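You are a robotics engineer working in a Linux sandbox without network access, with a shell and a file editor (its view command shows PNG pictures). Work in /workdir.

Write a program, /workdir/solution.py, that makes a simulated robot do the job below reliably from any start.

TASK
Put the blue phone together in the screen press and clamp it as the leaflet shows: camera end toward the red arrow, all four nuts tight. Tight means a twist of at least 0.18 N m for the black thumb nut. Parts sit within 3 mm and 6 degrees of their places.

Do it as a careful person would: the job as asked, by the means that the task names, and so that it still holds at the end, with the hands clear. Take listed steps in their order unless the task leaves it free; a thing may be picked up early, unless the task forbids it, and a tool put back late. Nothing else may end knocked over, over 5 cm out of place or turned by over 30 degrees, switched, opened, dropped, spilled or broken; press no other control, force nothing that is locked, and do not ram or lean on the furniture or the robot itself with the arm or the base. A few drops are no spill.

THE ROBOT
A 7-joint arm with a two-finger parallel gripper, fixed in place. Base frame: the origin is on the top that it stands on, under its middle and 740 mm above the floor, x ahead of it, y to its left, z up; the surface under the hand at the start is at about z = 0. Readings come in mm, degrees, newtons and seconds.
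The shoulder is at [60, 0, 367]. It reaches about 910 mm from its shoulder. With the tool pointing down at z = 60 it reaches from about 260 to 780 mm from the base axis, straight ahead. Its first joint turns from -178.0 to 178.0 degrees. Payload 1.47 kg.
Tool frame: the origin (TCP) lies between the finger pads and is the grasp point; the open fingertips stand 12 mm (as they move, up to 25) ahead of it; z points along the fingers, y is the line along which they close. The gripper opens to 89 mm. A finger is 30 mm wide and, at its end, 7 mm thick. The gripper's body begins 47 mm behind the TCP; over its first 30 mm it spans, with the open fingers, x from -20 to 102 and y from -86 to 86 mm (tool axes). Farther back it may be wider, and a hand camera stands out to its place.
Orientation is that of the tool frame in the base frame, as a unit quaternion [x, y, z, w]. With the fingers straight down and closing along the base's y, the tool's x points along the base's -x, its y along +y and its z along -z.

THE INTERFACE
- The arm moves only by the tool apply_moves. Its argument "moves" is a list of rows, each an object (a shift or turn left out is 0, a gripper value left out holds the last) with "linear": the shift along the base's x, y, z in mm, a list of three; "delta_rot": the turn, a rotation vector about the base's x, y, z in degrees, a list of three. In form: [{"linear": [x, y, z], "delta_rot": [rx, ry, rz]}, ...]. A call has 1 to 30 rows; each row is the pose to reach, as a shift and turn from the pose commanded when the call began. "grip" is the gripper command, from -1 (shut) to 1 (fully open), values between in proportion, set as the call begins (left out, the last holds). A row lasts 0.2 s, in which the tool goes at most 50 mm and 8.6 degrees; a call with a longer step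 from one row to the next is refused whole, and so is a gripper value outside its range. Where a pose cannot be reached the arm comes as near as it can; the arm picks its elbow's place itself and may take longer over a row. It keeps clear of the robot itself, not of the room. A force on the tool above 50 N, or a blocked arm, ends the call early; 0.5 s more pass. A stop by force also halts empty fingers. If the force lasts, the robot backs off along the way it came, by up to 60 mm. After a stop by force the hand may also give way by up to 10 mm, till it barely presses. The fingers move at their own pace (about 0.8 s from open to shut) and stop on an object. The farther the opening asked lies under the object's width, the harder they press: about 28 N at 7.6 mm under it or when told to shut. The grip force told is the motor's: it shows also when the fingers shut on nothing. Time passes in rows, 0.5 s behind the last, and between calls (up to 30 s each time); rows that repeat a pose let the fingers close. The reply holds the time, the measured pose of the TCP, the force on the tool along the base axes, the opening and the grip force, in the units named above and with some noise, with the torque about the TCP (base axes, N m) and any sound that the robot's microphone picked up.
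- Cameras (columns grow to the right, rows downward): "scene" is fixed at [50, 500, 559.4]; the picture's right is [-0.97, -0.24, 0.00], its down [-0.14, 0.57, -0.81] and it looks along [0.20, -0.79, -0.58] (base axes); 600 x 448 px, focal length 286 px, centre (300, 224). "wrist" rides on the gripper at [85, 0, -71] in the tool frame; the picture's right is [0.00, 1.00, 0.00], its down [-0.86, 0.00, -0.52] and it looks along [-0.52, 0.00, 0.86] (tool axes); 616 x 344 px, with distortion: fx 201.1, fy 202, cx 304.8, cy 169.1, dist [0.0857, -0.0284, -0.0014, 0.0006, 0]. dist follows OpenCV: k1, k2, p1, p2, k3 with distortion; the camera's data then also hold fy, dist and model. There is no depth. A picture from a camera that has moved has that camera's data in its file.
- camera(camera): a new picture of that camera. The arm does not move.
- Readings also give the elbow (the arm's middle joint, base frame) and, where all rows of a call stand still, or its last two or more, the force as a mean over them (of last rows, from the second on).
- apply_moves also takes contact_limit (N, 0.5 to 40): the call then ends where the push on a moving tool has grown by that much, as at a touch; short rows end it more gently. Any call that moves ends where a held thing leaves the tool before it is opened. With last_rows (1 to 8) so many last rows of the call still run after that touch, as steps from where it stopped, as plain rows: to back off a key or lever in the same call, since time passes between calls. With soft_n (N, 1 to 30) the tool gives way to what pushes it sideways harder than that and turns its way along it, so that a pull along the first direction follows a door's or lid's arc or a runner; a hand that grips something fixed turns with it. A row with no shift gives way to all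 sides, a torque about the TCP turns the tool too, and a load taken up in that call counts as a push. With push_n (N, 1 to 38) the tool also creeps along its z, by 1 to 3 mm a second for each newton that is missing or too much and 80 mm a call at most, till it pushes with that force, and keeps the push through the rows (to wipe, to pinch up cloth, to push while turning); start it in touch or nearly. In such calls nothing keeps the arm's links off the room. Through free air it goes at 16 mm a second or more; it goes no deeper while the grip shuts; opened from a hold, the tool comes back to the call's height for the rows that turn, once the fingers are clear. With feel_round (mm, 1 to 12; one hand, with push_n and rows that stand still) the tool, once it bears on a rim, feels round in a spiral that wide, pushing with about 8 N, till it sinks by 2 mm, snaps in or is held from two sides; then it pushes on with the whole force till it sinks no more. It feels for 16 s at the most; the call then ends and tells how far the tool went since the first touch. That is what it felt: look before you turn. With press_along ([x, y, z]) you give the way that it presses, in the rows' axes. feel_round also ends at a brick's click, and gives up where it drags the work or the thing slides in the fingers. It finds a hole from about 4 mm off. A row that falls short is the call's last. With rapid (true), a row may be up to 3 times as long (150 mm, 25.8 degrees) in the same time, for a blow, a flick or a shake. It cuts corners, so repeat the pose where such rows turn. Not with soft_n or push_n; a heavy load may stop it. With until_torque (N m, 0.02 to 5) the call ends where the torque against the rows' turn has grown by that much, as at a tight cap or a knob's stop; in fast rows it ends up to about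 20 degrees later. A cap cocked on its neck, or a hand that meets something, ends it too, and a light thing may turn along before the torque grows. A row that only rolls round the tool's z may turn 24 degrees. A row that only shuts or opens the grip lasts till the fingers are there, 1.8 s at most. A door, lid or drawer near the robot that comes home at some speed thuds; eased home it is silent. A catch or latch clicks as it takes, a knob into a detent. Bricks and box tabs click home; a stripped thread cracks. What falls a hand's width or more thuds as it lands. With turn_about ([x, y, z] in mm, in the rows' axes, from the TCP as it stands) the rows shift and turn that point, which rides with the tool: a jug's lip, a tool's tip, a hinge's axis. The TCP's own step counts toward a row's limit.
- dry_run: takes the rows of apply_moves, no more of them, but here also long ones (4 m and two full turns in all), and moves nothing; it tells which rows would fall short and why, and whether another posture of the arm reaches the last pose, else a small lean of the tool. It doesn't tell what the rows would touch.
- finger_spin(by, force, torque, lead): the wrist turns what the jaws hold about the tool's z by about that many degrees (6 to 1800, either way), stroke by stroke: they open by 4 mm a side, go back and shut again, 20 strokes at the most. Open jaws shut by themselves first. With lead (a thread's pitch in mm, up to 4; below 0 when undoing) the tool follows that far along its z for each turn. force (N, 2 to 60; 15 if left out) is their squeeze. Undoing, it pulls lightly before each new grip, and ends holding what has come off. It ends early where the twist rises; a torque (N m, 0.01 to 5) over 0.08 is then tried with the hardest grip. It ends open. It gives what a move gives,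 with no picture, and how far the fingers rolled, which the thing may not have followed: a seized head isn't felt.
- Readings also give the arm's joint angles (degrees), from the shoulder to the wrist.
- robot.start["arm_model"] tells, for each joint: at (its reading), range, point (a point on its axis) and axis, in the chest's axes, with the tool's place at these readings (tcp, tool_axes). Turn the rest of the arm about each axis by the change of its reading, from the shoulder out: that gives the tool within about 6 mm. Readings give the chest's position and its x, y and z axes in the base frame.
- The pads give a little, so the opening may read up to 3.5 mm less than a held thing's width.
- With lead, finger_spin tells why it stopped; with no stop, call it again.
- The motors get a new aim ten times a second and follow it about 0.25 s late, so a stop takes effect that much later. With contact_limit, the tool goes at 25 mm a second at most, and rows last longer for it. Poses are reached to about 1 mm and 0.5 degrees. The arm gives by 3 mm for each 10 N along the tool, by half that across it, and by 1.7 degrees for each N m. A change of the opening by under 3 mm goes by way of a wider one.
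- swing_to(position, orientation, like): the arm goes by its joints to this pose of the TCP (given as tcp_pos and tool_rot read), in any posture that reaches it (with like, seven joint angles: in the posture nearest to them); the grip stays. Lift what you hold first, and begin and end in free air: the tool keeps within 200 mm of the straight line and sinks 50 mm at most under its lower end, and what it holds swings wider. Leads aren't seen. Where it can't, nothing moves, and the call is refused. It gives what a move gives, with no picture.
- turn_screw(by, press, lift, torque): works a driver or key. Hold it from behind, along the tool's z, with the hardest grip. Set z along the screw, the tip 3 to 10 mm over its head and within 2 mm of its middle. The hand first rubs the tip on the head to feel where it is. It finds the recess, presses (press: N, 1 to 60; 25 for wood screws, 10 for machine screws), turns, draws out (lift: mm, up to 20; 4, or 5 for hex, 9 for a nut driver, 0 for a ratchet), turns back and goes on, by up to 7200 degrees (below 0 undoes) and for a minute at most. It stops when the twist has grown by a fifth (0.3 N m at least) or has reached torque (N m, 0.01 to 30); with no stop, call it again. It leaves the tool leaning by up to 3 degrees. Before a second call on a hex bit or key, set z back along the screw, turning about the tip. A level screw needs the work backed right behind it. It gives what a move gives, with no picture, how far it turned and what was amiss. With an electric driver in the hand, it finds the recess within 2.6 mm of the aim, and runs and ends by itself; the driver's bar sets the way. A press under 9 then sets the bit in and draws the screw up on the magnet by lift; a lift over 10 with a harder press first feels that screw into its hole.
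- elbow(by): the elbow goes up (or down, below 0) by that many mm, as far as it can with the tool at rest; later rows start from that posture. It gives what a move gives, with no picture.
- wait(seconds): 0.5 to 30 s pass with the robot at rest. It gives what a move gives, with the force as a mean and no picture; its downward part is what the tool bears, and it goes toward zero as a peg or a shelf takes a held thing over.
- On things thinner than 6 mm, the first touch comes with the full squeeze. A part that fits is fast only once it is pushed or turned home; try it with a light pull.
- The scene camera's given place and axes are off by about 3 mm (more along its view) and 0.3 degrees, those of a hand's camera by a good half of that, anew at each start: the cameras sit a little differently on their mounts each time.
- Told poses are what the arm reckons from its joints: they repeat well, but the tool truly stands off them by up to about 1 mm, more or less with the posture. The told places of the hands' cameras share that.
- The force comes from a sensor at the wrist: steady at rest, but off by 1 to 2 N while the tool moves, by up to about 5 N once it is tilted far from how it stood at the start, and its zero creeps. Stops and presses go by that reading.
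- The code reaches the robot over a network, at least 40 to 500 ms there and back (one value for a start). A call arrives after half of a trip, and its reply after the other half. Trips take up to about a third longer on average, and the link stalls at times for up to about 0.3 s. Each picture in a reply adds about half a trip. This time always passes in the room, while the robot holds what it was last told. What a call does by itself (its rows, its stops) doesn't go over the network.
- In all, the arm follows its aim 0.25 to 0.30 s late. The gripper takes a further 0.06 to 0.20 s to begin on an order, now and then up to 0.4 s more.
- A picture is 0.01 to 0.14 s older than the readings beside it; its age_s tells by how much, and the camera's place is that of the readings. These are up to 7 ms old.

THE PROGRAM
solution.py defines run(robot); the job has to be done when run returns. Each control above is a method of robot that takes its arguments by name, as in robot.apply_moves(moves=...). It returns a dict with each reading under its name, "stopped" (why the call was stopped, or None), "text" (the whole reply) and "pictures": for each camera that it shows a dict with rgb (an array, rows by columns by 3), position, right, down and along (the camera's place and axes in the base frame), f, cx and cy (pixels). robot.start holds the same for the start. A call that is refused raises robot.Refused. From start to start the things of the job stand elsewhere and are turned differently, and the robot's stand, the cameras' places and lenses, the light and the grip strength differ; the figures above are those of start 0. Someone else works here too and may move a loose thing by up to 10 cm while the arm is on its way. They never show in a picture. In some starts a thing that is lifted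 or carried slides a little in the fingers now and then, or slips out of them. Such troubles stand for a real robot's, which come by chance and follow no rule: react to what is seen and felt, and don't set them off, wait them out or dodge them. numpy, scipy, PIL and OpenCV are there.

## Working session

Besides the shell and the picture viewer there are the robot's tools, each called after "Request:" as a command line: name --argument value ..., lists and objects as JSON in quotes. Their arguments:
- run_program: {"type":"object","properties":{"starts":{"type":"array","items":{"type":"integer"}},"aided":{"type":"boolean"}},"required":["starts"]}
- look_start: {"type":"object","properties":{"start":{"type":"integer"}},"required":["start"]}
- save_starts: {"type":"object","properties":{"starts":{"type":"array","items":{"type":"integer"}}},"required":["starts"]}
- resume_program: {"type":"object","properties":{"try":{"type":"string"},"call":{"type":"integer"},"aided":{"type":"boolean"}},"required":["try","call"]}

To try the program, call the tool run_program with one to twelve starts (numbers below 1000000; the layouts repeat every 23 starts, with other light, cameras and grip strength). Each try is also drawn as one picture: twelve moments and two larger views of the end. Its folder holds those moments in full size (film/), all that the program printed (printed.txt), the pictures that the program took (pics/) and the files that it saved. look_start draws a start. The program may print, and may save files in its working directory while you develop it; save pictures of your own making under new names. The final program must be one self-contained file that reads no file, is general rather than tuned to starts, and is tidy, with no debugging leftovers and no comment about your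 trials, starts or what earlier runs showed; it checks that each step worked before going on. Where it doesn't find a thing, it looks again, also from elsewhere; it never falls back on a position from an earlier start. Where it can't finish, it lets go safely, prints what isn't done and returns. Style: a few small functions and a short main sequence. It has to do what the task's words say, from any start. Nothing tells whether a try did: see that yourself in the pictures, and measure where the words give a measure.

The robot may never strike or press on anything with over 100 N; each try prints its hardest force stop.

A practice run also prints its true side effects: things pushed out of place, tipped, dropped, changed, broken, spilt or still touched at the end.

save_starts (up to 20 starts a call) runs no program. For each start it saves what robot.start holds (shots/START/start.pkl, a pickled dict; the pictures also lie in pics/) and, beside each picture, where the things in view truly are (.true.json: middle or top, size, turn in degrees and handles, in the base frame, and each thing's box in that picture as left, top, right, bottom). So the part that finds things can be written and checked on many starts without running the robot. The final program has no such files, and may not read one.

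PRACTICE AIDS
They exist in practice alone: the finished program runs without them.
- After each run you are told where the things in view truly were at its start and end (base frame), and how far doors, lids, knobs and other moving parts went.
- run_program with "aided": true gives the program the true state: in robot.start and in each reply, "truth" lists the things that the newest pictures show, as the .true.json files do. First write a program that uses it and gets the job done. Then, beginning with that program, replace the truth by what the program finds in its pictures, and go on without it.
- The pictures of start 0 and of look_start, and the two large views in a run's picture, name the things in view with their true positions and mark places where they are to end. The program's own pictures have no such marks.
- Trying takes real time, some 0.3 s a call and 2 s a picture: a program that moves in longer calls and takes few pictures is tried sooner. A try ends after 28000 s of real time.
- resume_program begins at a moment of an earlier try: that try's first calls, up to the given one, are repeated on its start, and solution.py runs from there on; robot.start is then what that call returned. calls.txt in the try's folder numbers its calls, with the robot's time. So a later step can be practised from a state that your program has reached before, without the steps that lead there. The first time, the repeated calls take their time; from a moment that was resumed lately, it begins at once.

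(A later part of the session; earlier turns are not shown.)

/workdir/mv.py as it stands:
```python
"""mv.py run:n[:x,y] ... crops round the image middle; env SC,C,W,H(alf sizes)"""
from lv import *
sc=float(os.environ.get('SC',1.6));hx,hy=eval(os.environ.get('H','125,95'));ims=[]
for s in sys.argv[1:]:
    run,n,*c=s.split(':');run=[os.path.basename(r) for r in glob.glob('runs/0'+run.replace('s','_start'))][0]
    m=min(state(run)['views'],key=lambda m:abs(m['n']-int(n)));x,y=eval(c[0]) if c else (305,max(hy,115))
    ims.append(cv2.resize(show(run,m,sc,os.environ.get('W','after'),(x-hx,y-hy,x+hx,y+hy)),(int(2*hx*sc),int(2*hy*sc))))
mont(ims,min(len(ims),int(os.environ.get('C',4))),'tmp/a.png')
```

```bash
cd /workdir && cat lg.sh; ./lg.sh 042_start247 318 385 200 | head -120; ls runs/042_start247 | head
```

```text
#!/bin/bash
# lg.sh RUN from to [width]
awk -v a=$2 -v b=$3 '{n=substr($1,2)+0; if (n>=a && n<=b) print}' runs/$1/log.txt | grep -v -e 'plan_grasp' -e in_the_way -e '> aim_at' -e 'release' -e recover -e 'dry every row' -e 'try_to' -e '> close_in' -e '> pick' -e '> inspect' -e "'grip': 1.0" -e '> misfit' -e ' fill' -e '> insert' -e '< put_' -e '< insert' | sed -e 's/apply_moves/mv/; s/(the readings are from after the stop); the commanded pose is now the measured one//; s/ \+/ /g; s/{kind=[^}]*}//; s/contact_limit/cl/; s/stops so far: [0-9]*, the hardest at [0-9]* N;\?//; s/the force on the tool changed by as much as was asked.*/touch/; s/ el [0-9.]*//; s/ cpu.*//; s/, /,/g; s/stopped in //' | cut -c1-${4:-190}
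[319] mv 16 {} 675.5 [271.5,-566.1,70.7] F [0.1,0.0,0.2] op 74.1 0.1 j57 -43 -41 M 0.0 
[320] mv 1 {'cl': 6} 677.0 [271.2,-566.1,56.5] F [0.4,-0.3,0.5] op 74.1 0.1 j57 -44 -40 M 0.0 
[321] elbow 0 {'by': 200} 678.6 [271.1,-566.4,56.5] F [0.1,0.0,0.5] op 74.1 0.1 j57 -18 -54 M 0.0 
[322] look (354.4,-571.6,127.3 y-93.6 t148.9)
[322] < close_in {hand=(271.0,-566.1,21.4 y-3.5 t180.0) width=62 opening=74 direct=True cost=0.00} battery(271.0,-566.1,0.2 y-93.5 t0.0)s0.89
[323] mv 12 {'cl': 4} 683.4 [270.4,-566.0,20.8] F [0.0,0.3,0.2] op 74.1 0.1 j57 -30 -47 M 0.0 
[324] mv 12 {'cl': 2} 685.9 [270.9,-565.7,18.1] F [0.3,0.0,0.5] op 74.1 0.6 j57 -31 -47 M 0.0 row 8: touch
[325] mv 1 {} 687.0 [270.9,-565.7,18.1] F [0.2,0.1,0.4] op 74.1 0.1 j57 -31 -47 M 0.0 
[326] mv 3 {'grip': 0.17} 688.9 [271.0,-567.1,21.1] F [-0.2,-0.5,3.3] op 62.0 25.9 j57 -31 -47 M -0.01 
[327] mv 3 {'cl': 12} 690.4 [270.7,-566.2,32.7] F [0.3,-0.3,-0.1] op 62.0 25.4 j57 -30 -47 M 0.0 
[327] < pick None battery(270.7,-566.1,11.8 y-93.7 t0.2)s0.89
[329] mv 13 {} 694.5 [189.9,-390.7,89.5] F [-0.1,0.0,0.0] op 62.0 25.2 j57 -29 -50 M 0.0 
[330] mv 2 {'cl': 6} 696.4 [190.8,-391.4,72.2] F [0.3,-0.1,0.3] op 51.9 0.1 j57 -33 -47 M 0.0 row 2: the held thing left the tool; the commanded pose is now the measured one
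[331] mv 3 {'grip': 0.17} 697.9 [190.8,-391.5,72.2] F [0.4,0.1,0.3] op 51.9 0.0 j57 -33 -47 M 0.0 
[331] ! insert Lost('the battery slipped out of the fingers')
[331] > search_near battery [ 190.3 -391.1 54. ] arr(1,4,4) 
[333] mv 14 {} 702.2 [247.1,-280.3,160.6] F [0.2,-0.2,0.5] op 51.9 0.0 j57 38 -29 M -0.01 
[335] look (283.0,-333.5,249.3 y-144.9 t162.8)
[337] mv 8 {} 707.8 [72.0,-300.6,165.0] F [0.0,0.3,0.2] op 88.8 0.0 j57 34 -53 M 0.0 
[338] look (103.0,-365.2,247.7 y-152.1 t157.6)
[340] mv 8 {} 711.5 [174.4,-446.6,160.5] F [-0.2,-0.1,0.5] op 88.8 0.1 j57 -15 5 M 0.0 
[341] look (195.6,-506.6,249.5 y-160.6 t163.0)
[343] mv 13 {} 716.8 [126.9,-290.7,112.6] F [0.4,0.0,0.3] op 88.8 0.1 j57 54 -116 M -0.01 
[344] look (191.0,-302.3,200.5 y-100.6 t162.1)
[346] mv 15 {} 721.8 [104.7,-336.5,112.3] F [0.1,-0.1,0.1] op 88.8 0.1 j57 23 -20 M 0.0 
[347] look (117.3,-397.3,202.4 y-169.6 t164.0)
[349] mv 7 {} 725.3 [226.7,-349.4,111.2] F [0.1,0.0,0.4] op 88.8 0.1 j57 8 -8 M -0.01 
[350] look (254.4,-405.1,201.2 y-153.3 t164.0)
[350] > find_attitude battery [ 187.3 -364.1 27. ] [ ] [press(190.5,-405.1,0.0 y-90.0 t0.0)s0.00 stand(0.0,0.0,0.0 y0.0 t0.0)s0.00 leaflets(585.1,-405.1,0.0 y-90.1 t0.0)s0.00 prop(511.2,-405.4,130.0 y
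[350] < find_attitude battery(185.8,-369.6,21.5 y-179.4 t5.0)s0.52
[350] < search_near None
[351] look (254.4,-405.1,201.2 y-153.3 t164.0)
[353] mv 8 {} 735.9 [189.5,-305.7,106.8] F [0.1,-0.3,0.2] op 88.8 0.1 j57 -85 93 M -0.01 
[354] elbow 0 {'by': 200} 737.2 [189.6,-305.9,106.8] F [0.2,0.0,0.2] op 88.8 0.0 j57 -83 92 M -0.02 
[355] look (189.1,-368.9,196.2 y179.0 t163.5)
[355] < misfit 18.00 battery(187.5,-369.4,21.5 y-179.6 t0.0)s0.57
[355] > untwist 
[357] mv 13 {} 742.1 [250.2,-329.3,349.4] F [0.2,0.1,0.0] op 88.8 0.1 j57 -36 9 M 0.0 
[358] elbow 0 {'by': 200} 743.9 [250.2,-329.5,349.1] F [0.1,0.1,0.2] op 88.8 0.1 j57 -10 -12 M 0.0 
[358] < untwist None
[360] mv 14 {} 748.2 [193.6,-306.9,108.3] F [0.4,0.0,0.3] op 88.8 0.1 j57 -58 81 M -0.02 
[361] look (184.2,-370.3,197.0 y172.9 t162.7)
[361] < inspect [ battery(187.4,-369.4,21.6 y-179.6 t0.0)s0.60] battery(187.4,-369.4,21.6 y-179.6 t0.0)s0.60
[361] > leaflet_shift battery(187.4,-369.4,21.6 y-179.6 t0.0)s0.60 prop(511.2,-405.4,130.0 y-90.0 t60.5)s0.00 
[361] < leaflet_shift 0.00 battery(187.4,-369.4,21.6 y-179.6 t0.0)s0.60 prop(511.2,-405.4,130.0 y-90.0 t60.5)s0.00
[361] > push_level battery(187.4,-369.4,21.6 y-179.6 t0.0)s0.60 
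[361] < push_level False battery(187.4,-369.4,21.6 y-179.6 t0.0)s0.60
[362] mv 3 {'grip': 0.66} 753.7 [193.7,-306.9,108.3] F [0.2,0.0,0.2] op 74.1 0.1 j57 -58 81 M -0.02 
[364] mv 7 {} 756.5 [188.2,-381.5,77.9] F [0.1,-0.3,0.0] op 74.1 0.1 j57 -6 22 M 0.0 
[365] look (189.0,-465.1,148.4 y-179.5 t148.8)
[365] ! close_in Setback('the battery has moved')
[366] look (189.0,-465.1,148.4 y-179.5 t148.8)
[368] mv 7 {} 761.9 [194.8,-306.3,107.3] F [0.3,-0.3,0.0] op 74.1 0.1 j57 -62 83 M -0.02 
[370] look (190.1,-369.0,196.6 y175.2 t163.7)
[370] < misfit 17.93 battery(186.9,-369.3,22.4 y-179.4 t6.9)s0.46
[372] mv 4 {} 766.9 [196.5,-307.6,109.6] F [0.4,-0.2,0.1] op 88.8 0.2 j57 -49 75 M -0.02 
[373] look (188.2,-372.2,197.5 y172.2 t162.1)
[373] < inspect [ battery(187.6,-369.1,22.4 y-179.6 t0.0)s0.56] battery(187.6,-369.1,22.4 y-179.6 t0.0)s0.56
[373] > leaflet_shift battery(187.6,-369.1,22.4 y-179.6 t0.0)s0.56 prop(511.2,-405.4,130.0 y-90.0 t60.5)s0.00 
[373] < leaflet_shift 0.00 battery(187.6,-369.1,22.4 y-179.6 t0.0)s0.56 prop(511.2,-405.4,130.0 y-90.0 t60.5)s0.00
[373] > push_level battery(187.6,-369.1,22.4 y-179.6 t0.0)s0.56 
[373] < push_level False battery(187.6,-369.1,22.4 y-179.6 t0.0)s0.56
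[374] mv 3 {'grip': 0.66} 772.6 [196.1,-307.9,109.3] F [0.2,-0.1,0.2] op 74.1 0.0 j57 -49 75 M -0.01 
[376] mv 7 {} 775.4 [188.2,-380.9,77.4] F [0.4,0.2,0.3] op 74.1 0.1 j57 0 18 M 0.0 
[377] look (188.6,-464.4,148.0 y-179.8 t148.8)
[377] < close_in {hand=(194.1,-380.5,43.9 y-90.2 t180.0) width=62 opening=74 direct=True cost=5.99} battery(194.1,-369.0,22.7 y-0.2 t0.0)s0.56
[378] mv 12 {'cl': 4} 780.6 [194.4,-380.5,43.8] F [0.0,-0.2,0.1] op 74.1 0.0 j57 1 18 M 0.0 
[379] mv 3 {'grip': 0.17} 782.5 [192.2,-380.4,43.8] F [-3.3,0.1,1.2] op 57.3 12.6 j57 0 18 M 0.09 
[380] mv 3 {'grip': 0.66} 784.5 [194.5,-380.5,43.7] F [0.3,-0.1,0.1] op 74.3 0.1 j57 0 19 M 0.0 
[381] mv 2 {} 785.8 [194.2,-380.7,78.6] F [0.2,-0.2,0.0] op 74.3 0.1 j57 0 19 M -0.01 
[381] ! pick Setback('the fingers missed the battery')
[382] look (194.7,-464.2,149.4 y179.9 t148.9)
[384] mv 6 {} 790.2 [189.1,-305.5,109.6] F [0.2,-0.7,0.3] op 74.3 0.0 j57 -50 62 M -0.01 
calls.txt
film
film.png
log.txt
pics
printed.txt
solution.py
state.pkl
```

```bash
cd /workdir && grep -e ' ! ' -e '< misfit' -e '< close_in' runs/042_start247/log.txt | sed -n '1,200p' | awk '{n=substr($1,2)+0; if (n>=330) print}' | cut -c1-200 | head -50; python3 mv.py 42s247:335 42s247:355 42s247:377 42s247:400
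```

```text
[331] ! insert Lost('the battery slipped out of the fingers')
[355] < misfit 18.00 battery(187.5,-369.4,21.5 y-179.6 t0.0)s0.57 cpu 0.5
[365] ! close_in Setback('the battery has moved')
[370] < misfit 17.93 battery(186.9,-369.3,22.4 y-179.4 t6.9)s0.46 cpu 0.5
[377] < close_in {hand=(194.1,-380.5,43.9 y-90.2 t180.0) width=62 opening=74 direct=True cost=5.99} battery(194.1,-369.0,22.7 y-0.2 t0.0)s0.56 cpu 2.3
[381] ! pick Setback('the fingers missed the battery')
[386] < misfit 17.94 battery(195.4,-369.3,23.0 y0.1 t0.0)s0.52 cpu 0.6
[393] < close_in {hand=(195.7,-380.6,44.4 y-87.9 t180.0) width=62 opening=74 direct=True cost=11.17} battery(195.3,-369.1,23.2 y2.1 t0.0)s0.60 cpu 2.7
[397] ! pick Setback('the fingers missed the battery')
[402] < misfit 18.14 battery(195.5,-369.5,23.5 y1.1 t0.0)s0.49 cpu 0.6
[410] < close_in {hand=(195.6,-380.1,45.6 y90.4 t176.0) width=62 opening=74 direct=False cost=14.60} battery(195.6,-369.6,23.6 y0.4 t0.0)s0.56 cpu 2.9
[414] ! pick Setback('the fingers missed the battery')
[419] < misfit 18.01 battery(194.5,-370.2,23.7 y0.4 t0.0)s0.53 cpu 0.5
[426] < close_in {hand=(195.6,-378.0,44.8 y-89.2 t180.0) width=62 opening=74 direct=True cost=16.62} battery(195.5,-370.0,23.6 y0.8 t0.0)s0.57 cpu 2.7
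[430] ! pick Setback('the fingers missed the battery')
[435] < misfit 18.10 battery(195.8,-369.9,23.8 y0.9 t0.0)s0.52 cpu 0.6
[454] < close_in {hand=(193.7,-368.2,53.1 y1.3 t155.6) width=46 opening=58 direct=False cost=11.41} battery(195.2,-369.1,26.3 y2.5 t7.9)s0.55 cpu 6.8
[458] ! pick Setback('the fingers missed the battery')
[463] < misfit 17.77 battery(194.7,-366.7,25.8 y-0.9 t8.4)s0.52 cpu 0.6
[470] < close_in {hand=(195.2,-374.4,46.9 y-89.7 t140.0) width=62 opening=74 direct=False cost=18.41} battery(195.2,-366.6,26.0 y0.3 t0.0)s0.54 cpu 2.9
[474] ! pick Setback('the fingers missed the battery')
[479] < misfit 18.41 battery(195.8,-366.6,25.9 y2.5 t0.0)s0.50 cpu 0.7
[487] < close_in {hand=(195.0,-367.5,50.4 y-89.6 t152.0) width=62 opening=74 direct=False cost=20.75} battery(195.0,-366.5,26.0 y0.4 t0.0)s0.51 cpu 3.1
[490] ! pick Setback('the fingers missed the battery')
[497] < misfit 18.04 battery(194.8,-366.0,26.0 y0.6 t0.0)s0.54 cpu 0.7
[506] < close_in {hand=(196.5,-379.6,39.8 y88.5 t174.7) width=62 opening=74 direct=True cost=19.81} battery(195.1,-367.2,19.1 y-1.3 t5.3)s0.58 cpu 3.0
[511] ! pick Setback('the fingers missed the battery')
[516] < misfit 18.42 battery(189.6,-368.0,21.5 y178.3 t0.6)s0.55 cpu 0.6
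[523] < close_in {hand=(188.9,-379.2,42.7 y88.3 t180.0) width=62 opening=74 direct=True cost=23.92} battery(189.3,-367.7,21.5 y178.3 t0.0)s0.56 cpu 3.0
[527] ! pick Setback('the fingers missed the battery')
[532] < misfit 18.85 battery(188.5,-368.3,21.7 y176.1 t0.0)s0.48 cpu 0.6
[539] < close_in {hand=(192.6,-378.9,46.0 y-93.2 t177.3) width=62 opening=74 direct=True cost=29.37} battery(194.1,-367.9,24.6 y-3.2 t2.7)s0.51 cpu 3.0
[543] ! pick Setback('the fingers missed the battery')
[548] < misfit 17.81 battery(194.9,-367.0,24.2 y-0.6 t0.0)s0.52 cpu 0.6
[555] < close_in {hand=(194.2,-374.3,47.0 y-87.6 t138.8) width=62 opening=74 direct=False cost=29.96} battery(195.1,-366.2,26.3 y0.2 t2.8)s0.53 cpu 3.0
[559] ! pick Setback('the fingers missed the battery')
[564] < misfit 18.14 battery(194.5,-368.2,26.3 y1.1 t0.0)s0.48 cpu 0.6
[572] < close_in {hand=(195.7,-375.8,45.0 y90.1 t168.0) width=62 opening=74 direct=False cost=34.15} battery(195.7,-368.4,21.8 y0.1 t0.0)s0.60 cpu 3.0
[576] ! pick Setback('the fingers missed the battery')
[581] < misfit 17.89 battery(195.6,-367.9,21.8 y-0.1 t0.0)s0.50 cpu 0.6
[589] < close_in {hand=(189.0,-379.4,43.1 y86.7 t180.0) width=62 opening=74 direct=True cost=35.41} battery(189.6,-368.0,21.9 y176.7 t0.0)s0.52 cpu 3.1
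[593] ! pick Setback('the fingers missed the battery')
[598] < misfit 18.71 battery(189.0,-368.2,22.0 y176.9 t0.0)s0.51 cpu 0.7
[605] < close_in {hand=(194.0,-378.0,43.4 y-92.6 t180.0) width=62 opening=74 direct=True cost=39.41} battery(194.6,-366.5,22.2 y-2.6 t0.0)s0.54 cpu 3.0
[609] ! pick Setback('the fingers missed the battery')
[614] < misfit 17.54 battery(195.1,-366.8,22.5 y-1.9 t0.0)s0.48 cpu 0.6
[622] < close_in {hand=(197.0,-371.7,43.2 y-87.6 t155.1) width=62 opening=74 direct=False cost=39.26} battery(194.6,-367.4,22.5 y-0.8 t0.0)s0.53 cpu 3.0
[626] ! pick Setback('the fingers missed the battery')
[634] < misfit 18.21 battery(189.7,-367.5,22.6 y179.4 t0.0)s0.50 cpu 0.7
[658] < close_in {hand=(195.1,-371.0,54.9 y-176.9 t152.0) width=46 opening=58 direct=False cost=12.61} battery(195.4,-371.0,28.0 y3.1 t0.0)s0.56 cpu 8.7
```

View /workdir/tmp/a.png

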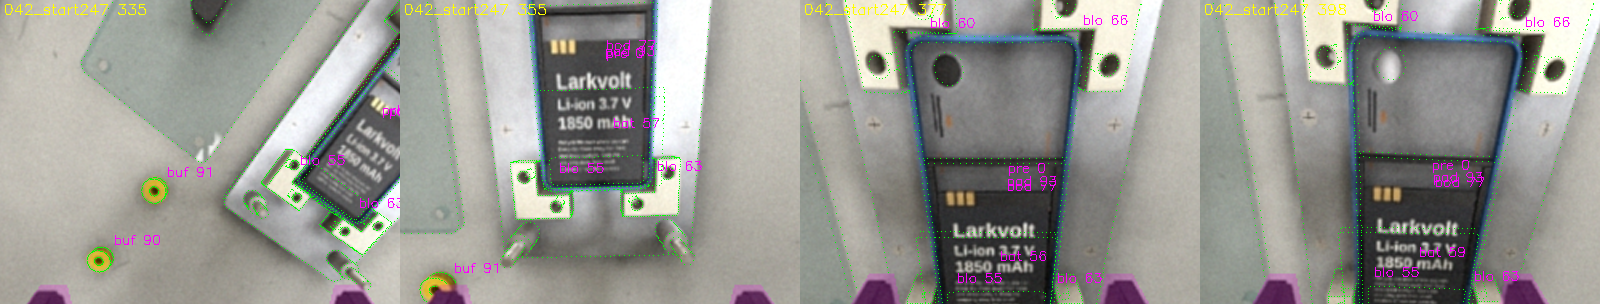

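```bash
cd /workdir && cat src/e_survey.py
```

```text
# ---------------------------------------------------------------- looking round

def sweep(arm, radius, height, lean, azimuths):
    """Views from an arc high over the bench."""
    for azimuth in np.clip(azimuths, -90, 90):
        goal = from_polar([radius, azimuth, height, 0, lean, 0])
        arm.follow([*arc(arm.aim, goal, 38), goal])
        arm.lift_elbow()
        yield arm.look()


def find_press(arm):
    """Looks for the press from high up, then at what stands behind it; returns the bench."""
    views = [View(arm.robot.start["pictures"]["wrist"], arm.hand, arm.mount, arm.opening)]
    arm.move(nudge(arm.aim, [0, 0, max(0, 330 - arm.aim[2, 3]), 0, 0, 0]), grip=1)
    arm.unwind()
    for radius, azimuths in ((410, (-75, -38, 0, 38, 75)), (370, (90, 55, 20, -20, -55, -90))):
        views += sweep(arm, radius, 330, -24, azimuths)
        score, place = max((found for view in views for found in spot_press(view)),
                           key=lambda found: found[0], default=(0, None))
        if score > 0.35:
            press, (radius, azimuth, *_) = Thing(PRESS, place, placed=True), to_polar(place @ DOWN)
            views += sweep(arm, 460, 370, -58, [to_polar(place @ at(x, 250) @ DOWN)[1] for x in (-750, -400, 0)])
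            views += sweep(arm, np.clip(radius, 310, 450), 330, -20, [azimuth])
            search_pose(press, views[-1:], np.array([6, 6, 0.01, 0.01, 0.01, 4]))
            fit_edges(press, views, [8, 8, 0.01, 0.01, 0.01, 3], windows=(4, 3, 2, 2))
            return Bench(press, list(spot_leaflets(press, views)))
    raise Setback("the press is not to be seen")


def gauge_press(arm, bench):
    """Looks at the press from all sides, which also shows how the camera sits on the hand."""
    views = []
    for roll, distance, (a, b) in zip(range(-120, 121, 30), cycle((170, 220, 270)), cycle(CORNERS)):
        with suppress(Setback):
            views.append(look_at(arm, bench, carry(bench.press.pose, (65 * a, 45 * b, 12)), distance, roll))
    if len(views) < 4:
        raise Setback("the press cannot be seen from close by")
    search_pose(bench.press, views, np.array([5, 5, 0.01, 0.01, 0.01, 4]))
    arm.mount = calibrate(bench.press, views)


def share_in_picture(thing, view, others):
    points = thing.kind.shape.spots[thing.kind.shape.slabs[0].colour][0]
    return view.shows(carry(thing.pose, points), others).mean()


def same_patch(thing, other):
    """Whether the thing claims a patch of colour that belongs to the other."""
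    if apart(thing, other) > thing.kind.shape.size + other.kind.shape.size:
        return False
    colour = thing.kind.shape.slabs[0].colour
    points, sign = thing.kind.shape.spots[colour]
    points = other.local(carry(thing.pose, points[sign > 0]))
    stacked = other.placed and points[:, 2].mean() > other.kind.shape.colours.get(colour, 0) + 3
    claimed = max((other.kind.shape.pattern(c, points) > 0).mean() for c in (colour, thing.kind.shape.tint))
    return claimed > 0.25 and not stacked


def take_stock(bench, view, middle, half, kinds=PARTS):
    """Brings the list of loose parts up to date round a place; a known part may show less clearly."""
    for kind in kinds:
        known = [thing for thing in bench.loose(kind) if abs(thing.pose[:2, 3] - middle[:2]).max() < half
                 and share_in_picture(thing, view, bench.screens) > 0.93 and not bench.astray(thing)]
        bench.things = [thing for thing in bench.things if thing not in known]
        for thing in [*known, *spot(kind, [view], middle, half, bench.screens)]:
            share, before = share_in_picture(thing, view, bench.screens), thing.sureness
            if share > 0.6 and all(other.distance(thing.pose[:3, 3] + UP) > 0 for other in bench.fixed):
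                now = share * measure(thing, [view], bench.besides(*bench.rivals(thing), *bench.loose(kind)))
                thing.sureness = max(now, (now + before) / 2) if now > FAINT else now
                bench.admit(thing)


def lookouts(bench):
    """Places that cover the bench round the press, in the order of a sweep."""
    steps = np.arange(-2, 3) * 155
    places = np.array([(x, y, 0) for row, x in enumerate(steps) for y in steps[::(-1) ** row]])
    return carry(bench.press.pose, places + RANDOM.uniform(-15, 15, places.shape) * (1 - UP))


def survey(arm, bench):
    """Looks over the whole bench and notes the parts and the clutter on it."""
    views = []
    for place in lookouts(bench):
        with suppress(Setback):
            views.append(look_at(arm, bench, place, 280))
            take_stock(bench, views[-1], place, 150)
            views[-1].keep_only("bare")
    bench.map_clutter(views)


def search_near(arm, bench, kind, place, guesses=()):
    """Looks round a place for a part that is not on the list, at a guessed pose or lying anyhow, and notes it."""
    views = look_round(arm, bench, place * (1 - UP), 250)
    for thing in (Thing(kind, guess) for guess in guesses if views):
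        if measure(thing, views, bench.besides()) > 0.62:
            return bench.things.append(thing)
    known = [thing for thing in bench.things
             if thing.kind.shape.tint == kind.shape.tint and (thing.kind.shape.small or not thing.placed)]
    specks = spot_specks(kind, views, place, known, bench.fixed) if views else ()
    for speck in islice((speck for speck in specks if bench.read(bench.heights, speck[None]) < max(3, speck[2] - 3)), 2):
        close_views = look_round(arm, bench, speck, 130 + 1.2 * kind.shape.size) or views
        thing = find_attitude(kind, speck, close_views, bench.besides())
        if tilt_of(thing.pose) < 12:
            thing.tumbled = False
            measure(thing, close_views, bench.besides())
        if thing.sureness > SURE:
            return bench.things.append(thing)
    for view in views:
        take_stock(bench, view, place * (1 - UP), 160, [kind])


def search(arm, bench, kind):
    """Goes over the bench again, from the press outward, until a part of this kind turns up."""
    places = sorted(lookouts(bench)[::2], key=lambda place: norm(bench.press.local(place)))
    for place in places + list(lookouts(bench)[1::2]):
        search_near(arm, bench, kind, place)
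        if bench.loose(kind):
            return
    raise Setback(f"no {kind.name} is to be seen")
```

```bash
cd /workdir && cat src/b_vision.py
```

```text
# ---------------------------------------------------------------- seeing

def ramp(value, low, high):
    return np.clip((value - low) / (high - low), 0, 1)


def sample(image, pixels, how=cv2.INTER_LINEAR):
    grid = pixels.astype("f4").reshape(-1, pixels.shape[-2], 2)
    return cv2.remap(image, grid, None, how).reshape(pixels.shape[:-1] + image.shape[2:])


def surround(image, limit):
    """The median of a wide patch round each pixel, kept within the limit."""
    coarse = cv2.medianBlur((255 * ramp(image[::3, ::3], -limit, limit)).round().astype("u1"), 27)
    return (cv2.resize(coarse, image.shape[::-1]) / 127.5 - 1) * limit


def tip_depth(opening):
    """How far the fingertips stand ahead of the TCP; they swing on 55 mm links."""
    return np.sqrt(55 ** 2 - (opening / 2 - 9) ** 2) - 30


def camera_pose(picture):
    T = np.eye(4)
    axes = np.array([picture["right"], picture["down"], picture["along"]]).T
    T[:3, :3], T[:3, 3] = Rotation.from_matrix(axes).as_matrix(), picture["position"]
    return T


def in_sight(points, eye, others):
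    """Which of the points none of the other things hides from the eye."""
    shown, rays = np.ones(len(points), bool), (points - eye) / norm(points - eye, axis=1, keepdims=True)
    for other in others:
        shape, offset = other.kind.shape, other.pose[:3, 3] - eye
        near = shown & (offset @ offset - (rays @ offset) ** 2 < shape.extent ** 2)
        if near.any():
            shown[near] = ~shape.hides(other.local(points[near]), other.local(eye))
    return shown


class View:
    """A picture with its camera's pose, which is hand @ mount."""

    def __init__(self, picture, hand, mount, opening=None):
        self.rgb, self.hand, self.mount = np.asarray(picture["rgb"], "f4"), hand, mount
        self.focal = np.array([picture["f"], picture.get("fy", picture["f"])])
        self.centre = np.array([picture["cx"], picture["cy"]]) - 0.5
        self.lens = picture.get("dist", [0] * 5)
        self.clear = np.zeros(self.rgb.shape[:2], "f4")
        self.clear[2:-2, 2:-2] = 1
        if opening is not None:
            self._blank_gripper(opening)

    def _blank_gripper(self, opening):
        parts = [[(15.5, -0.6, 7.6, 0.6), (15.5, -0.6, 7.6, -18)],
                 [(15.5, -0.6, 12, -15), (15.5, -0.6, 12, -38)],
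                 [(16, -0.6, 18, -37), (16, -0.6, 22, -50)],
                 [(12, -3, 20, -42), (12, -12, 60, -72)]]
        for part, side in product(parts, (1, -1)):
            corners = [(s * x, side * (opening / 2 + y), tip_depth(opening) + z)
                       for x, *span, z in part for y in span for s in (1, -1)]
            hull = cv2.convexHull(self.project(corners, self.hand).round().astype("i4"))
            cv2.fillConvexPoly(self.clear, hull, 0)
        self.clear[int(self.project((22, 0, -45), self.hand)[1]):] = 0

    @property
    def pose(self):
        return self.hand @ self.mount

    @property
    def eye(self):
        return self.pose[:3, 3]

    def project(self, points, frame=np.eye(4)):
        """Pixels of points that are given in a frame, or in each of a stack of frames."""
        T = np.moveaxis(inv(self.pose) @ frame, -2, 0)[:3].astype("f4")
        x, y, z = T[..., :3] @ np.reshape(points, (-1, 3)).T.astype("f4") + T[..., 3:]
        x, y = (x / np.maximum(z, 1)).clip(-9, 9), (y / np.maximum(z, 1)).clip(-9, 9)
        k1, k2, p1, p2, k3, fx, fy, cx, cy = np.r_[self.lens, self.focal, self.centre].astype("f4")
        r = np.minimum(x * x + y * y, 3.4)
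        gain = 1 + r * (k1 + r * (k2 + r * k3)) + 2 * p1 * y + 2 * p2 * x
        pixels = np.stack([fx * (x * gain + p2 * r) + cx, fy * (y * gain + p1 * r) + cy], -1)
        return pixels.reshape(frame.shape[:-2] + np.shape(points)[:-1] + (2,))

    def on_level(self, pixels, z):
        """Where the rays through these pixels meet the level plane at z."""
        bent = ((pixels - self.centre) / self.focal).reshape(-1, 1, 2)
        rays = cv2.undistortPoints(bent, np.eye(3), np.array(self.lens, float))[:, 0]
        rays = np.c_[rays, np.ones(len(rays))] @ self.pose[:3, :3].T
        return self.eye + rays * (z - self.eye[2]) / rays[:, 2:]

    def shows(self, points, others=()):
        shown = sample(self.clear, self.project(points)) > 0.99
        shown[shown] = in_sight(points[shown], self.eye, others)
        return shown

    @cached_property
    def smooth(self):
        return cv2.GaussianBlur(self.rgb, (0, 0), 0.6)

    @cached_property
    def maps(self):
        """How well each pixel fits each colour, judged against the grey of the bench top."""
        logs = np.log(self.smooth + 10)
        warmth, light = logs[..., 0] - logs[..., 2], logs.mean(2)
        lit = (self.clear > 0) & (light > np.percentile(light[self.clear > 0], 80) - 0.5)
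        grey = lit & (abs(warmth - np.percentile(warmth[lit], 30)) < 0.05)
        red, green, blue = np.moveaxis(logs - np.median(logs[grey], 0), 2, 0)
        clipped = ramp(self.smooth.min(2), 240, 252)    # such pixels are brighter than they read
        light, a, b = (red + green + blue) / 3 + 0.2 * clipped, red - green, green - blue
        plain = ramp(np.hypot(a, b), 0.32, 0.2)
        dark, shade = ramp(light, -0.4, -0.7) * plain, surround(light, 3)
        pale = ramp(light - np.maximum(shade, -0.3), 0.03, 0.18) * plain
        green, warmth = ramp(a, -0.07, -0.17) * ramp(b, 0.02, 0.08), a + b - surround(a + b, 0.06)
        pits = cv2.morphologyEx(light, cv2.MORPH_BLACKHAT, cv2.getStructuringElement(cv2.MORPH_ELLIPSE, (17, 17)))
        slope = np.hypot(*(norm(cv2.Sobel(logs, -1, *axis), axis=2) for axis in ((1, 0), (0, 1)))) / 8
        bare = ramp(abs(light + 0.1), 0.4, 0.3) * ramp(np.hypot(a, b), 0.1, 0.07) * ramp(a + b, -0.07, -0.04)
        maps = dict(
            red=ramp(a, 0.35, 0.6) * ramp(b, 0.7, 0.45),
            yellow=ramp(b, 0.45, 0.75) * ramp(a, 0.45, 0.3),
            gold=np.maximum(ramp(b, 0.12, 0.25) * ramp(a, 0.45, 0.3) * ramp(a, 0, 0.06), pale),
            blue=ramp(a + b, -0.15, -0.36) * ramp(b, -0.05, -0.15),
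            green=green,
            glass=ramp(b - a, 0.02, 0.06) * ramp(a, -0.01, -0.05) * plain,
            dark=dark,
            black=0.35 * dark + 0.65 * ramp(light - cv2.blur(shade.clip(-0.7, 0), (61, 61)), -0.33, -0.58) * plain,
            metal=ramp(light, -0.7, -0.4) * plain * (1 - green),
            pale=pale,
            cream=np.maximum(ramp(warmth, 0.03, 0.1) * ramp(warmth, 0.45, 0.3) * ramp(light, -1, -0.7),
                             pale * ramp(self.smooth[..., 0], 240, 250)),
            hole=ramp(pits, 0.15, 0.5),
            bare=np.minimum(bare, cv2.dilate(cv2.erode(bare * (slope < 0.07), np.ones((5, 5))), np.ones((9, 9)))),
            edge=cv2.GaussianBlur(slope / (slope + 0.08), (0, 0), 0.7))
        return {name: (image * self.clear).astype("f4") for name, image in maps.items()}

    def keep_only(self, name):
        """Frees the memory of all but one of the maps."""
        self.maps, self.rgb, self.smooth = {name: self.maps[name]}, None, None

    def find_edges(self, points, along, window):
        """For each point: the nearest strong edge's pixel, the normal there, and a weight."""
        pixels = self.project(points)
        tangent = self.project(points + along) - pixels
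        tangent /= norm(tangent, axis=1, keepdims=True) + 1e-9
        normal = tangent[:, ::-1] * [1, -1]
        offsets = np.arange(-window - 1.5, window + 1.6, 0.5)
        line = pixels[:, None] + offsets[:, None] * normal[:, None]
        profile = np.mean([sample(self.smooth, line + k * tangent[:, None], cv2.INTER_CUBIC) for k in (-1, 0, 1)], 0)
        slope = norm(profile[:, 2:] - profile[:, :-2], axis=2)
        before, peak, after, offsets = slope[:, :-2], slope[:, 1:-1], slope[:, 2:], offsets[2:-2]
        merit = ((peak >= before) & (peak >= after)) * np.sqrt(peak) * np.exp(-(offsets / window) ** 2)
        merit *= sample(self.clear, line[:, 2:-2]) > 0.99
        best = np.arange(len(points)), merit.argmax(1)
        bend = np.minimum(before[best] - 2 * peak[best] + after[best], -1e-6)
        shift = offsets[best[1]] + np.clip((before[best] - after[best]) / bend / 4, -0.3, 0.3)
        return pixels + shift[:, None] * normal, normal, ramp(peak[best], 3, 16) * (merit[best] > 0)


def seen_edges(thing, view, others):
    points, along = thing.kind.shape.edges(thing.local(view.eye))
    shown = view.shows(carry(thing.pose, points), others)
    return points[shown], along[shown]


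def edge_equations(thing, view, others, window):
    """Pixel errors of the model's edges, their weights, and how they change per mm along each axis."""
    points, along = seen_edges(thing, view, others)
    points = carry(thing.pose, points)
    if not len(points):
        return points, np.zeros(0), np.zeros(0), points
    found, normal, weight = view.find_edges(points, along @ thing.pose[:3, :3].T, window)
    pixels = view.project(points)
    slope = np.array([((view.project(points + axis) - pixels) * normal).sum(1) for axis in np.eye(3) / 10]).T
    error = ((found - pixels) * normal).sum(1)
    return points, error, weight / (1 + (error / (0.4 * window)) ** 2), 10 * slope


def fit_edges(thing, views, doubt, others=(), prior=None, windows=(2.5, 2, 1.5, 1.5, 1, 1, 1)):
    """Pulls the thing's pose onto the edges in the views; returns the share of its edges found."""
    prior, stiffness = thing.pose if prior is None else prior, 1 / np.square(doubt)
    for window in windows:
        equations = [edge_equations(thing, view, others, window) for view in views]
        points, error, weight, slope = map(np.concatenate, zip(*equations))
        J = np.c_[slope, np.radians(np.cross(points - thing.pose[:3, 3], slope))]
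        off = between(prior, thing.pose)
        step = np.linalg.solve(J.T * weight @ J + np.diag(stiffness), J.T @ (weight * error) - stiffness * off)
        thing.pose = nudge(thing.pose, step)
    return ramp(weight, 0.05, 0.45).sum() / max(len(weight), 30)


def colour_probes(thing, view, others):
    """For each colour of the thing, the points to test in this view and their weights."""
    shape, eye = thing.kind.shape, thing.local(view.eye)
    as_a_whole = thing.tumbled and shape.small
    for colour, (points, sign) in ({shape.tint: shape.silhouette(eye)} if as_a_whole else shape.spots).items():
        keep = view.shows(carry(thing.pose, points), others)
        for s in shape.solids:
            if s.colour == colour:
                keep &= ~s.hides(2 * points - eye, eye) | (s.outline_distance(points) < 0) | as_a_whole
        for other in others:
            if (thing.kind, colour, other.kind) == (BATTERY, "dark", BODY):     # the rim of its bay is dark too
                keep &= (sign > 0) | (other.distance(carry(thing.pose, points)) > 8)
        if (sign[keep] > 0).sum() > 10:
            yield colour, points[keep], balanced(sign[keep])


def likeness(thing, views, others=()):
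    """From 0 to 1: how well the colours of the thing show where its pose says they should."""
    scores = {}
    for view in views:
        for colour, points, weights in colour_probes(thing, view, others):
            score = sample(view.maps[colour], view.project(points, thing.pose)) @ weights
            scores.setdefault(colour, []).append(score)
    means = [max(np.mean(s), 0.2 if colour == "pale" else 0.03) for colour, s in scores.items()]
    return float(np.exp(np.mean(np.log(means)))) if means else 0.0


def search_pose(thing, views, doubt, others=(), ignore="", counts=(900, 400, 300, 200, 200, 200, 200)):
    """Moves the thing to the pose nearby that fits colours and edges best; returns that score."""
    probes = []
    for view in views:
        colours = [p for p in colour_probes(thing, view, others) if p[0] != ignore]
        probes += [(view, colour, points, weights / len(colours)) for colour, points, weights in colours]
        points = seen_edges(thing, view, others)[0]
        if len(points):
            probes.append((view, "edge", points, np.full(len(points), 1.5 / max(len(points), 30))))
    mean, cover = np.zeros(6), np.eye(6)
    for count in counts:
        steps = RANDOM.multivariate_normal(mean, cover, count)
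        poses = nudge(thing.pose, steps * doubt)
        score = -0.01 * (steps ** 2).sum(1)
        for view, name, points, weights in probes:
            score += sample(view.maps[name], view.project(points, poses)) @ weights / len(views)
        best = steps[np.argsort(-score)[:25]]
        mean, cover = best[:8].mean(0), 0.8 * np.cov(best.T) + 0.2 * cover
    thing.pose = nudge(thing.pose, mean * doubt)
    return score.max()


def mosaic(views, name, grid, others=()):
    """A colour map laid out on a grid of points, each taken from the views most nearly above it."""
    total, weights = np.zeros(grid.shape[:2]), np.zeros(grid.shape[:2])
    for view in views:
        rays = view.eye - grid
        weight = (rays[..., 2] / norm(rays, axis=2)) ** 24 * view.shows(grid, others)
        total += weight * sample(view.maps[name], view.project(grid))
        weights += weight
    return (total / (weights + 1e-12)).astype("f4")


def spot(kind, views, middle, half, others=()):
    """Rough poses of the likeliest things of this kind lying flat in a square round the middle."""
    shape = kind.shape
    step = 1.25 if shape.small else 2.0 if shape.size < 50 else 3.0
    grid, patch = square_grid(half + shape.size, step) + middle, square_grid(shape.size + 6, step)
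    maps = {c: mosaic(views, c, grid + [0, 0, z], others) for c, z in shape.colours.items()}
    best, turn = np.zeros(grid.shape[:2], "f4"), np.zeros(grid.shape[:2])
    for yaw in range(0, kind.period or 1, 12 if shape.size < 50 else 6):
        local = carry(at(yaw=-yaw), patch)
        score = np.prod([np.maximum(cv2.filter2D(image, -1, balanced(shape.pattern(c, local))), 0.04)
                         for c, image in maps.items()], 0)
        turn[score > best], best = yaw, np.maximum(best, score)
    for _ in range(6 if shape.small else 3):
        cell = np.unravel_index(best.argmax(), best.shape)
        if best[cell] ** (1 / len(maps)) < 0.17:
            return
        yield Thing(kind, at(*grid[cell], turn[cell]))
        cv2.circle(best, (int(cell[1]), int(cell[0])), int(min(shape.size + 4, 40) / step), 0, -1)


def refine(thing, views, doubt, others):
    """A copy of the thing, moved within the doubt to where it fits the views best."""
    guess, doubt = copy(thing), np.array([*doubt[:5], doubt[5] if thing.kind.period or thing.tumbled else 0.01])
    search_pose(guess, views, doubt, others)
    edges = fit_edges(guess, views, doubt / 2, others, prior=thing.pose) / thing.kind.clarity
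    sunk = -carry(guess.pose, guess.kind.shape.rim)[:, 2].min(initial=0)
    guess.sureness = np.sqrt(edges * likeness(guess, views, others)) - 0.1 * ramp(sunk, 1.5, 5)
    guess.pose = at(z=sunk) @ guess.pose
    return guess


def measure(thing, views, others=()):
    """Turns a rough pose into an exact one, flat unless the views say otherwise; returns how sure it is."""
    if thing.tumbled:
        best = refine(thing, views, TUMBLED, others)
        thing.pose, thing.sureness = best.pose, best.sureness
        return thing.sureness
    top, level = carry(thing.pose, thing.kind.shape.slabs[0].top * UP), thing.pose[2, 3]
    flat = at(*top[:2], level * (level > 11), yaw_of(thing.pose))
    best = refine(Thing(thing.kind, flat), views, LYING, others)
    for turn in thing.kind.lookalike:
        if 0.2 < best.sureness < 0.8:
            best = max(best, refine(Thing(thing.kind, flat @ at(yaw=turn)), views, LYING, others), key=sureness_of)
    for start in (best, thing):
        free = refine(start, views, LEANING, others) if start.sureness > 0.2 and best.sureness < 0.88 else best
        if free.sureness > best.sureness + (0.2 if thing.kind.shape.small else 0.05):
            best = free
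    thing.pose, thing.sureness = best.pose, best.sureness
    return thing.sureness


def spot_specks(kind, views, middle, known, others):
    """Places in space, the likeliest first, where the views agree on a patch of the kind's tint and size."""
    grid = np.concatenate([square_grid(160, 3) + [*middle[:2], z] for z in range(2, 78, 5)])
    total, count = 0, 0
    for view in views:
        image = view.maps[kind.shape.tint].copy()
        for thing in known:
            pixels = view.project(thing.kind.shape.rim, thing.pose)
            cv2.fillConvexPoly(image, cv2.convexHull(pixels.round().astype("i4")), 0)
        shown = view.shows(grid, others)
        total, count = total + shown * np.log(sample(image, view.project(grid)) + 0.02), count + shown
    agreed = np.dstack(np.split(np.exp(total / np.maximum(count, 1)) * ramp(count, 0.5, 2), 16))
    radius = min(kind.shape.size, 35) / 3
    score = cv2.GaussianBlur(agreed, (0, 0), radius / 2.5) - cv2.GaussianBlur(agreed, (0, 0), 1.5 * radius)
    score = np.concatenate(np.moveaxis(score, 2, 0))
    while score.max() > 0.08:
        place = grid[np.unravel_index(score.argmax(), score.shape)]
        yield place
        score[norm((grid - place)[..., :2], axis=2) < kind.shape.size + 8] = 0


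def find_attitude(kind, speck, views, others):
    """The part at a speck, in whichever attitude fits the views best and rests on something."""
    shape, guesses = kind.shape, []
    doubt = np.array([2 + shape.size / 10] * 3 + [12] * 3)
    spins = range(0, kind.period or 1, 45 if shape.small else 90)
    for (tilt, spin), yaw in product([(0, 0), *product(kind.tilts, spins)], range(0, 360, 30)):
        turned = at(*speck, yaw) @ pose(turn=(tilt, 0, 0)) @ at(z=-shape.height / 2, yaw=spin)
        guesses.append(Thing(kind, turned, tumbled=True))
        guesses[-1].sureness = search_pose(guesses[-1], views, doubt, counts=(200, 120, 100))
    for count, share in ((16, 0.7), (6, 0.4)):
        best = sorted(guesses, key=sureness_of)[-count:]
        guesses = [refine(guess, views, share * doubt, others) for guess in best]
    for guess in guesses:
        rim = carry(guess.pose, shape.rim)
        gap = min([rim[:, 2].min()] + [other.distance(rim).min() for other in others])
        guess.sureness -= 0.1 * ramp(abs(gap), 1, 4) * shape.small
    return max(guesses, key=sureness_of)


def spot_press(view):
    """(Score, pose) for each red speck that may be the arrow on the press's plain metal base."""
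    _, _, stats, middles = cv2.connectedComponentsWithStats((view.maps["red"] > 0.3).astype("u1"))
    logs, line = np.log(view.rgb + 10), np.linspace(-1, 1, 25)
    for middle, area in zip(middles[1:], stats[1:, 4]):
        arrow, right, below = view.on_level(middle + [(0, 0), (1, 0), (0, 1)], 12)
        if not 50 < area * norm(np.cross(right - arrow, below - arrow)) < 350 or norm(arrow) > 900:
            continue
        poses = pose(arrow, np.arange(0, 360, 1.5)[:, None] * [0, 0, 1]) @ at(-86, 0, -12)

        def colours(x, y):
            points = np.stack(np.broadcast_arrays(x, y, 12), -1).reshape(-1, 3)
            return sample(logs, view.project(points, poses))

        steps = [colours(90 * line, s * 53) - colours(90 * line, s * 59) for s in (1, -1)]
        steps += [colours(s * 99, 45 * line) - colours(s * 105, 45 * line) for s in (1, -1)]
        face = colours(np.linspace(-90, 65, 20)[:, None], np.linspace(-48, 48, 10))
        tint, light = face - face.mean(2, keepdims=True), face.mean(2)
        score = (ramp(norm(steps, axis=3), 0, 0.25).mean((0, 2))
                 - 8 * norm(tint - np.median(tint, 1)[:, None], axis=2).mean(1)
                 - 3 * abs(light[:, 10:] - light[:, :-10]).mean(1))
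        yield score.max(), poses[score.argmax()]


def fit_leaflet(poses, views):
    """The exact pose near the likeliest of these: a leaflet is busy, with a sharp outline and a plain surround."""
    rim, out = LEAFLET.shape.slabs[0].outline(24)
    total, count = 0, 30
    for view in views:
        face, edge, near, far = (view.project(ring, poses)
                                 for ring in (0.8 * rim, rim, rim + 7 * out, rim + 20 * out))
        shown = (sample(view.clear, edge) > 0.99) & (sample(view.clear, far) > 0.99)
        score = [sample(view.maps["edge"], ring) * shown for ring in (face, edge, near, far)]
        total, count = total + np.sum(score, 2).T @ [0.3, 1, -0.9, -0.4], count + shown.sum(1)
    leaflet = Thing(LEAFLET, poses[(total / count).argmax()])
    fit_edges(leaflet, views, [8, 8, 0.3, 0.1, 0.1, 1], windows=(4, 3, 2, 2))
    return leaflet.pose


def spot_leaflets(press, views):
    """The two leaflets that are propped up behind the press."""
    feet = np.array(list(product(range(-800, 400, 5), range(120, 400, 4), [0])))
    for _ in range(2):
        leaflet = Thing(PROP, fit_leaflet(press.pose @ pose(feet, (60, 0, 0)) @ at(y=150), views))
        yield leaflet
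        feet = feet[abs(feet[:, 0] - press.local(leaflet.pose[:3, 3])[0]) > 440]


def calibrate(press, views):
    """Fits the press's pose and the camera's place on the hand together; returns the latter."""
    stiffness, moved = 1 / np.square([50, 50, 0.01, 0.02, 0.02, 20, 2, 2, 3, 0.2, 0.2, 0.2]), np.zeros(12)
    for window in (6, 5, 4, 3, 3, 2, 2, 1.5, 1.5, 1, 1):
        normal, pull = np.diag(stiffness), -stiffness * moved
        for view in views:
            points, error, weight, slope = edge_equations(press, view, (), window)
            levers = [np.radians(np.cross(points - origin, slope)) for origin in (press.pose[:3, 3], view.eye)]
            J = np.c_[slope, levers[0], -slope @ view.hand[:3, :3], -levers[1] @ view.hand[:3, :3]]
            normal, pull = normal + J.T * weight @ J, pull + J.T @ (weight * error)
        step = np.linalg.solve(normal, pull)
        moved += step
        press.pose = nudge(press.pose, step[:6])
        for view in views:
            view.mount = nudge(view.mount, step[6:])
    return views[0].mount
```

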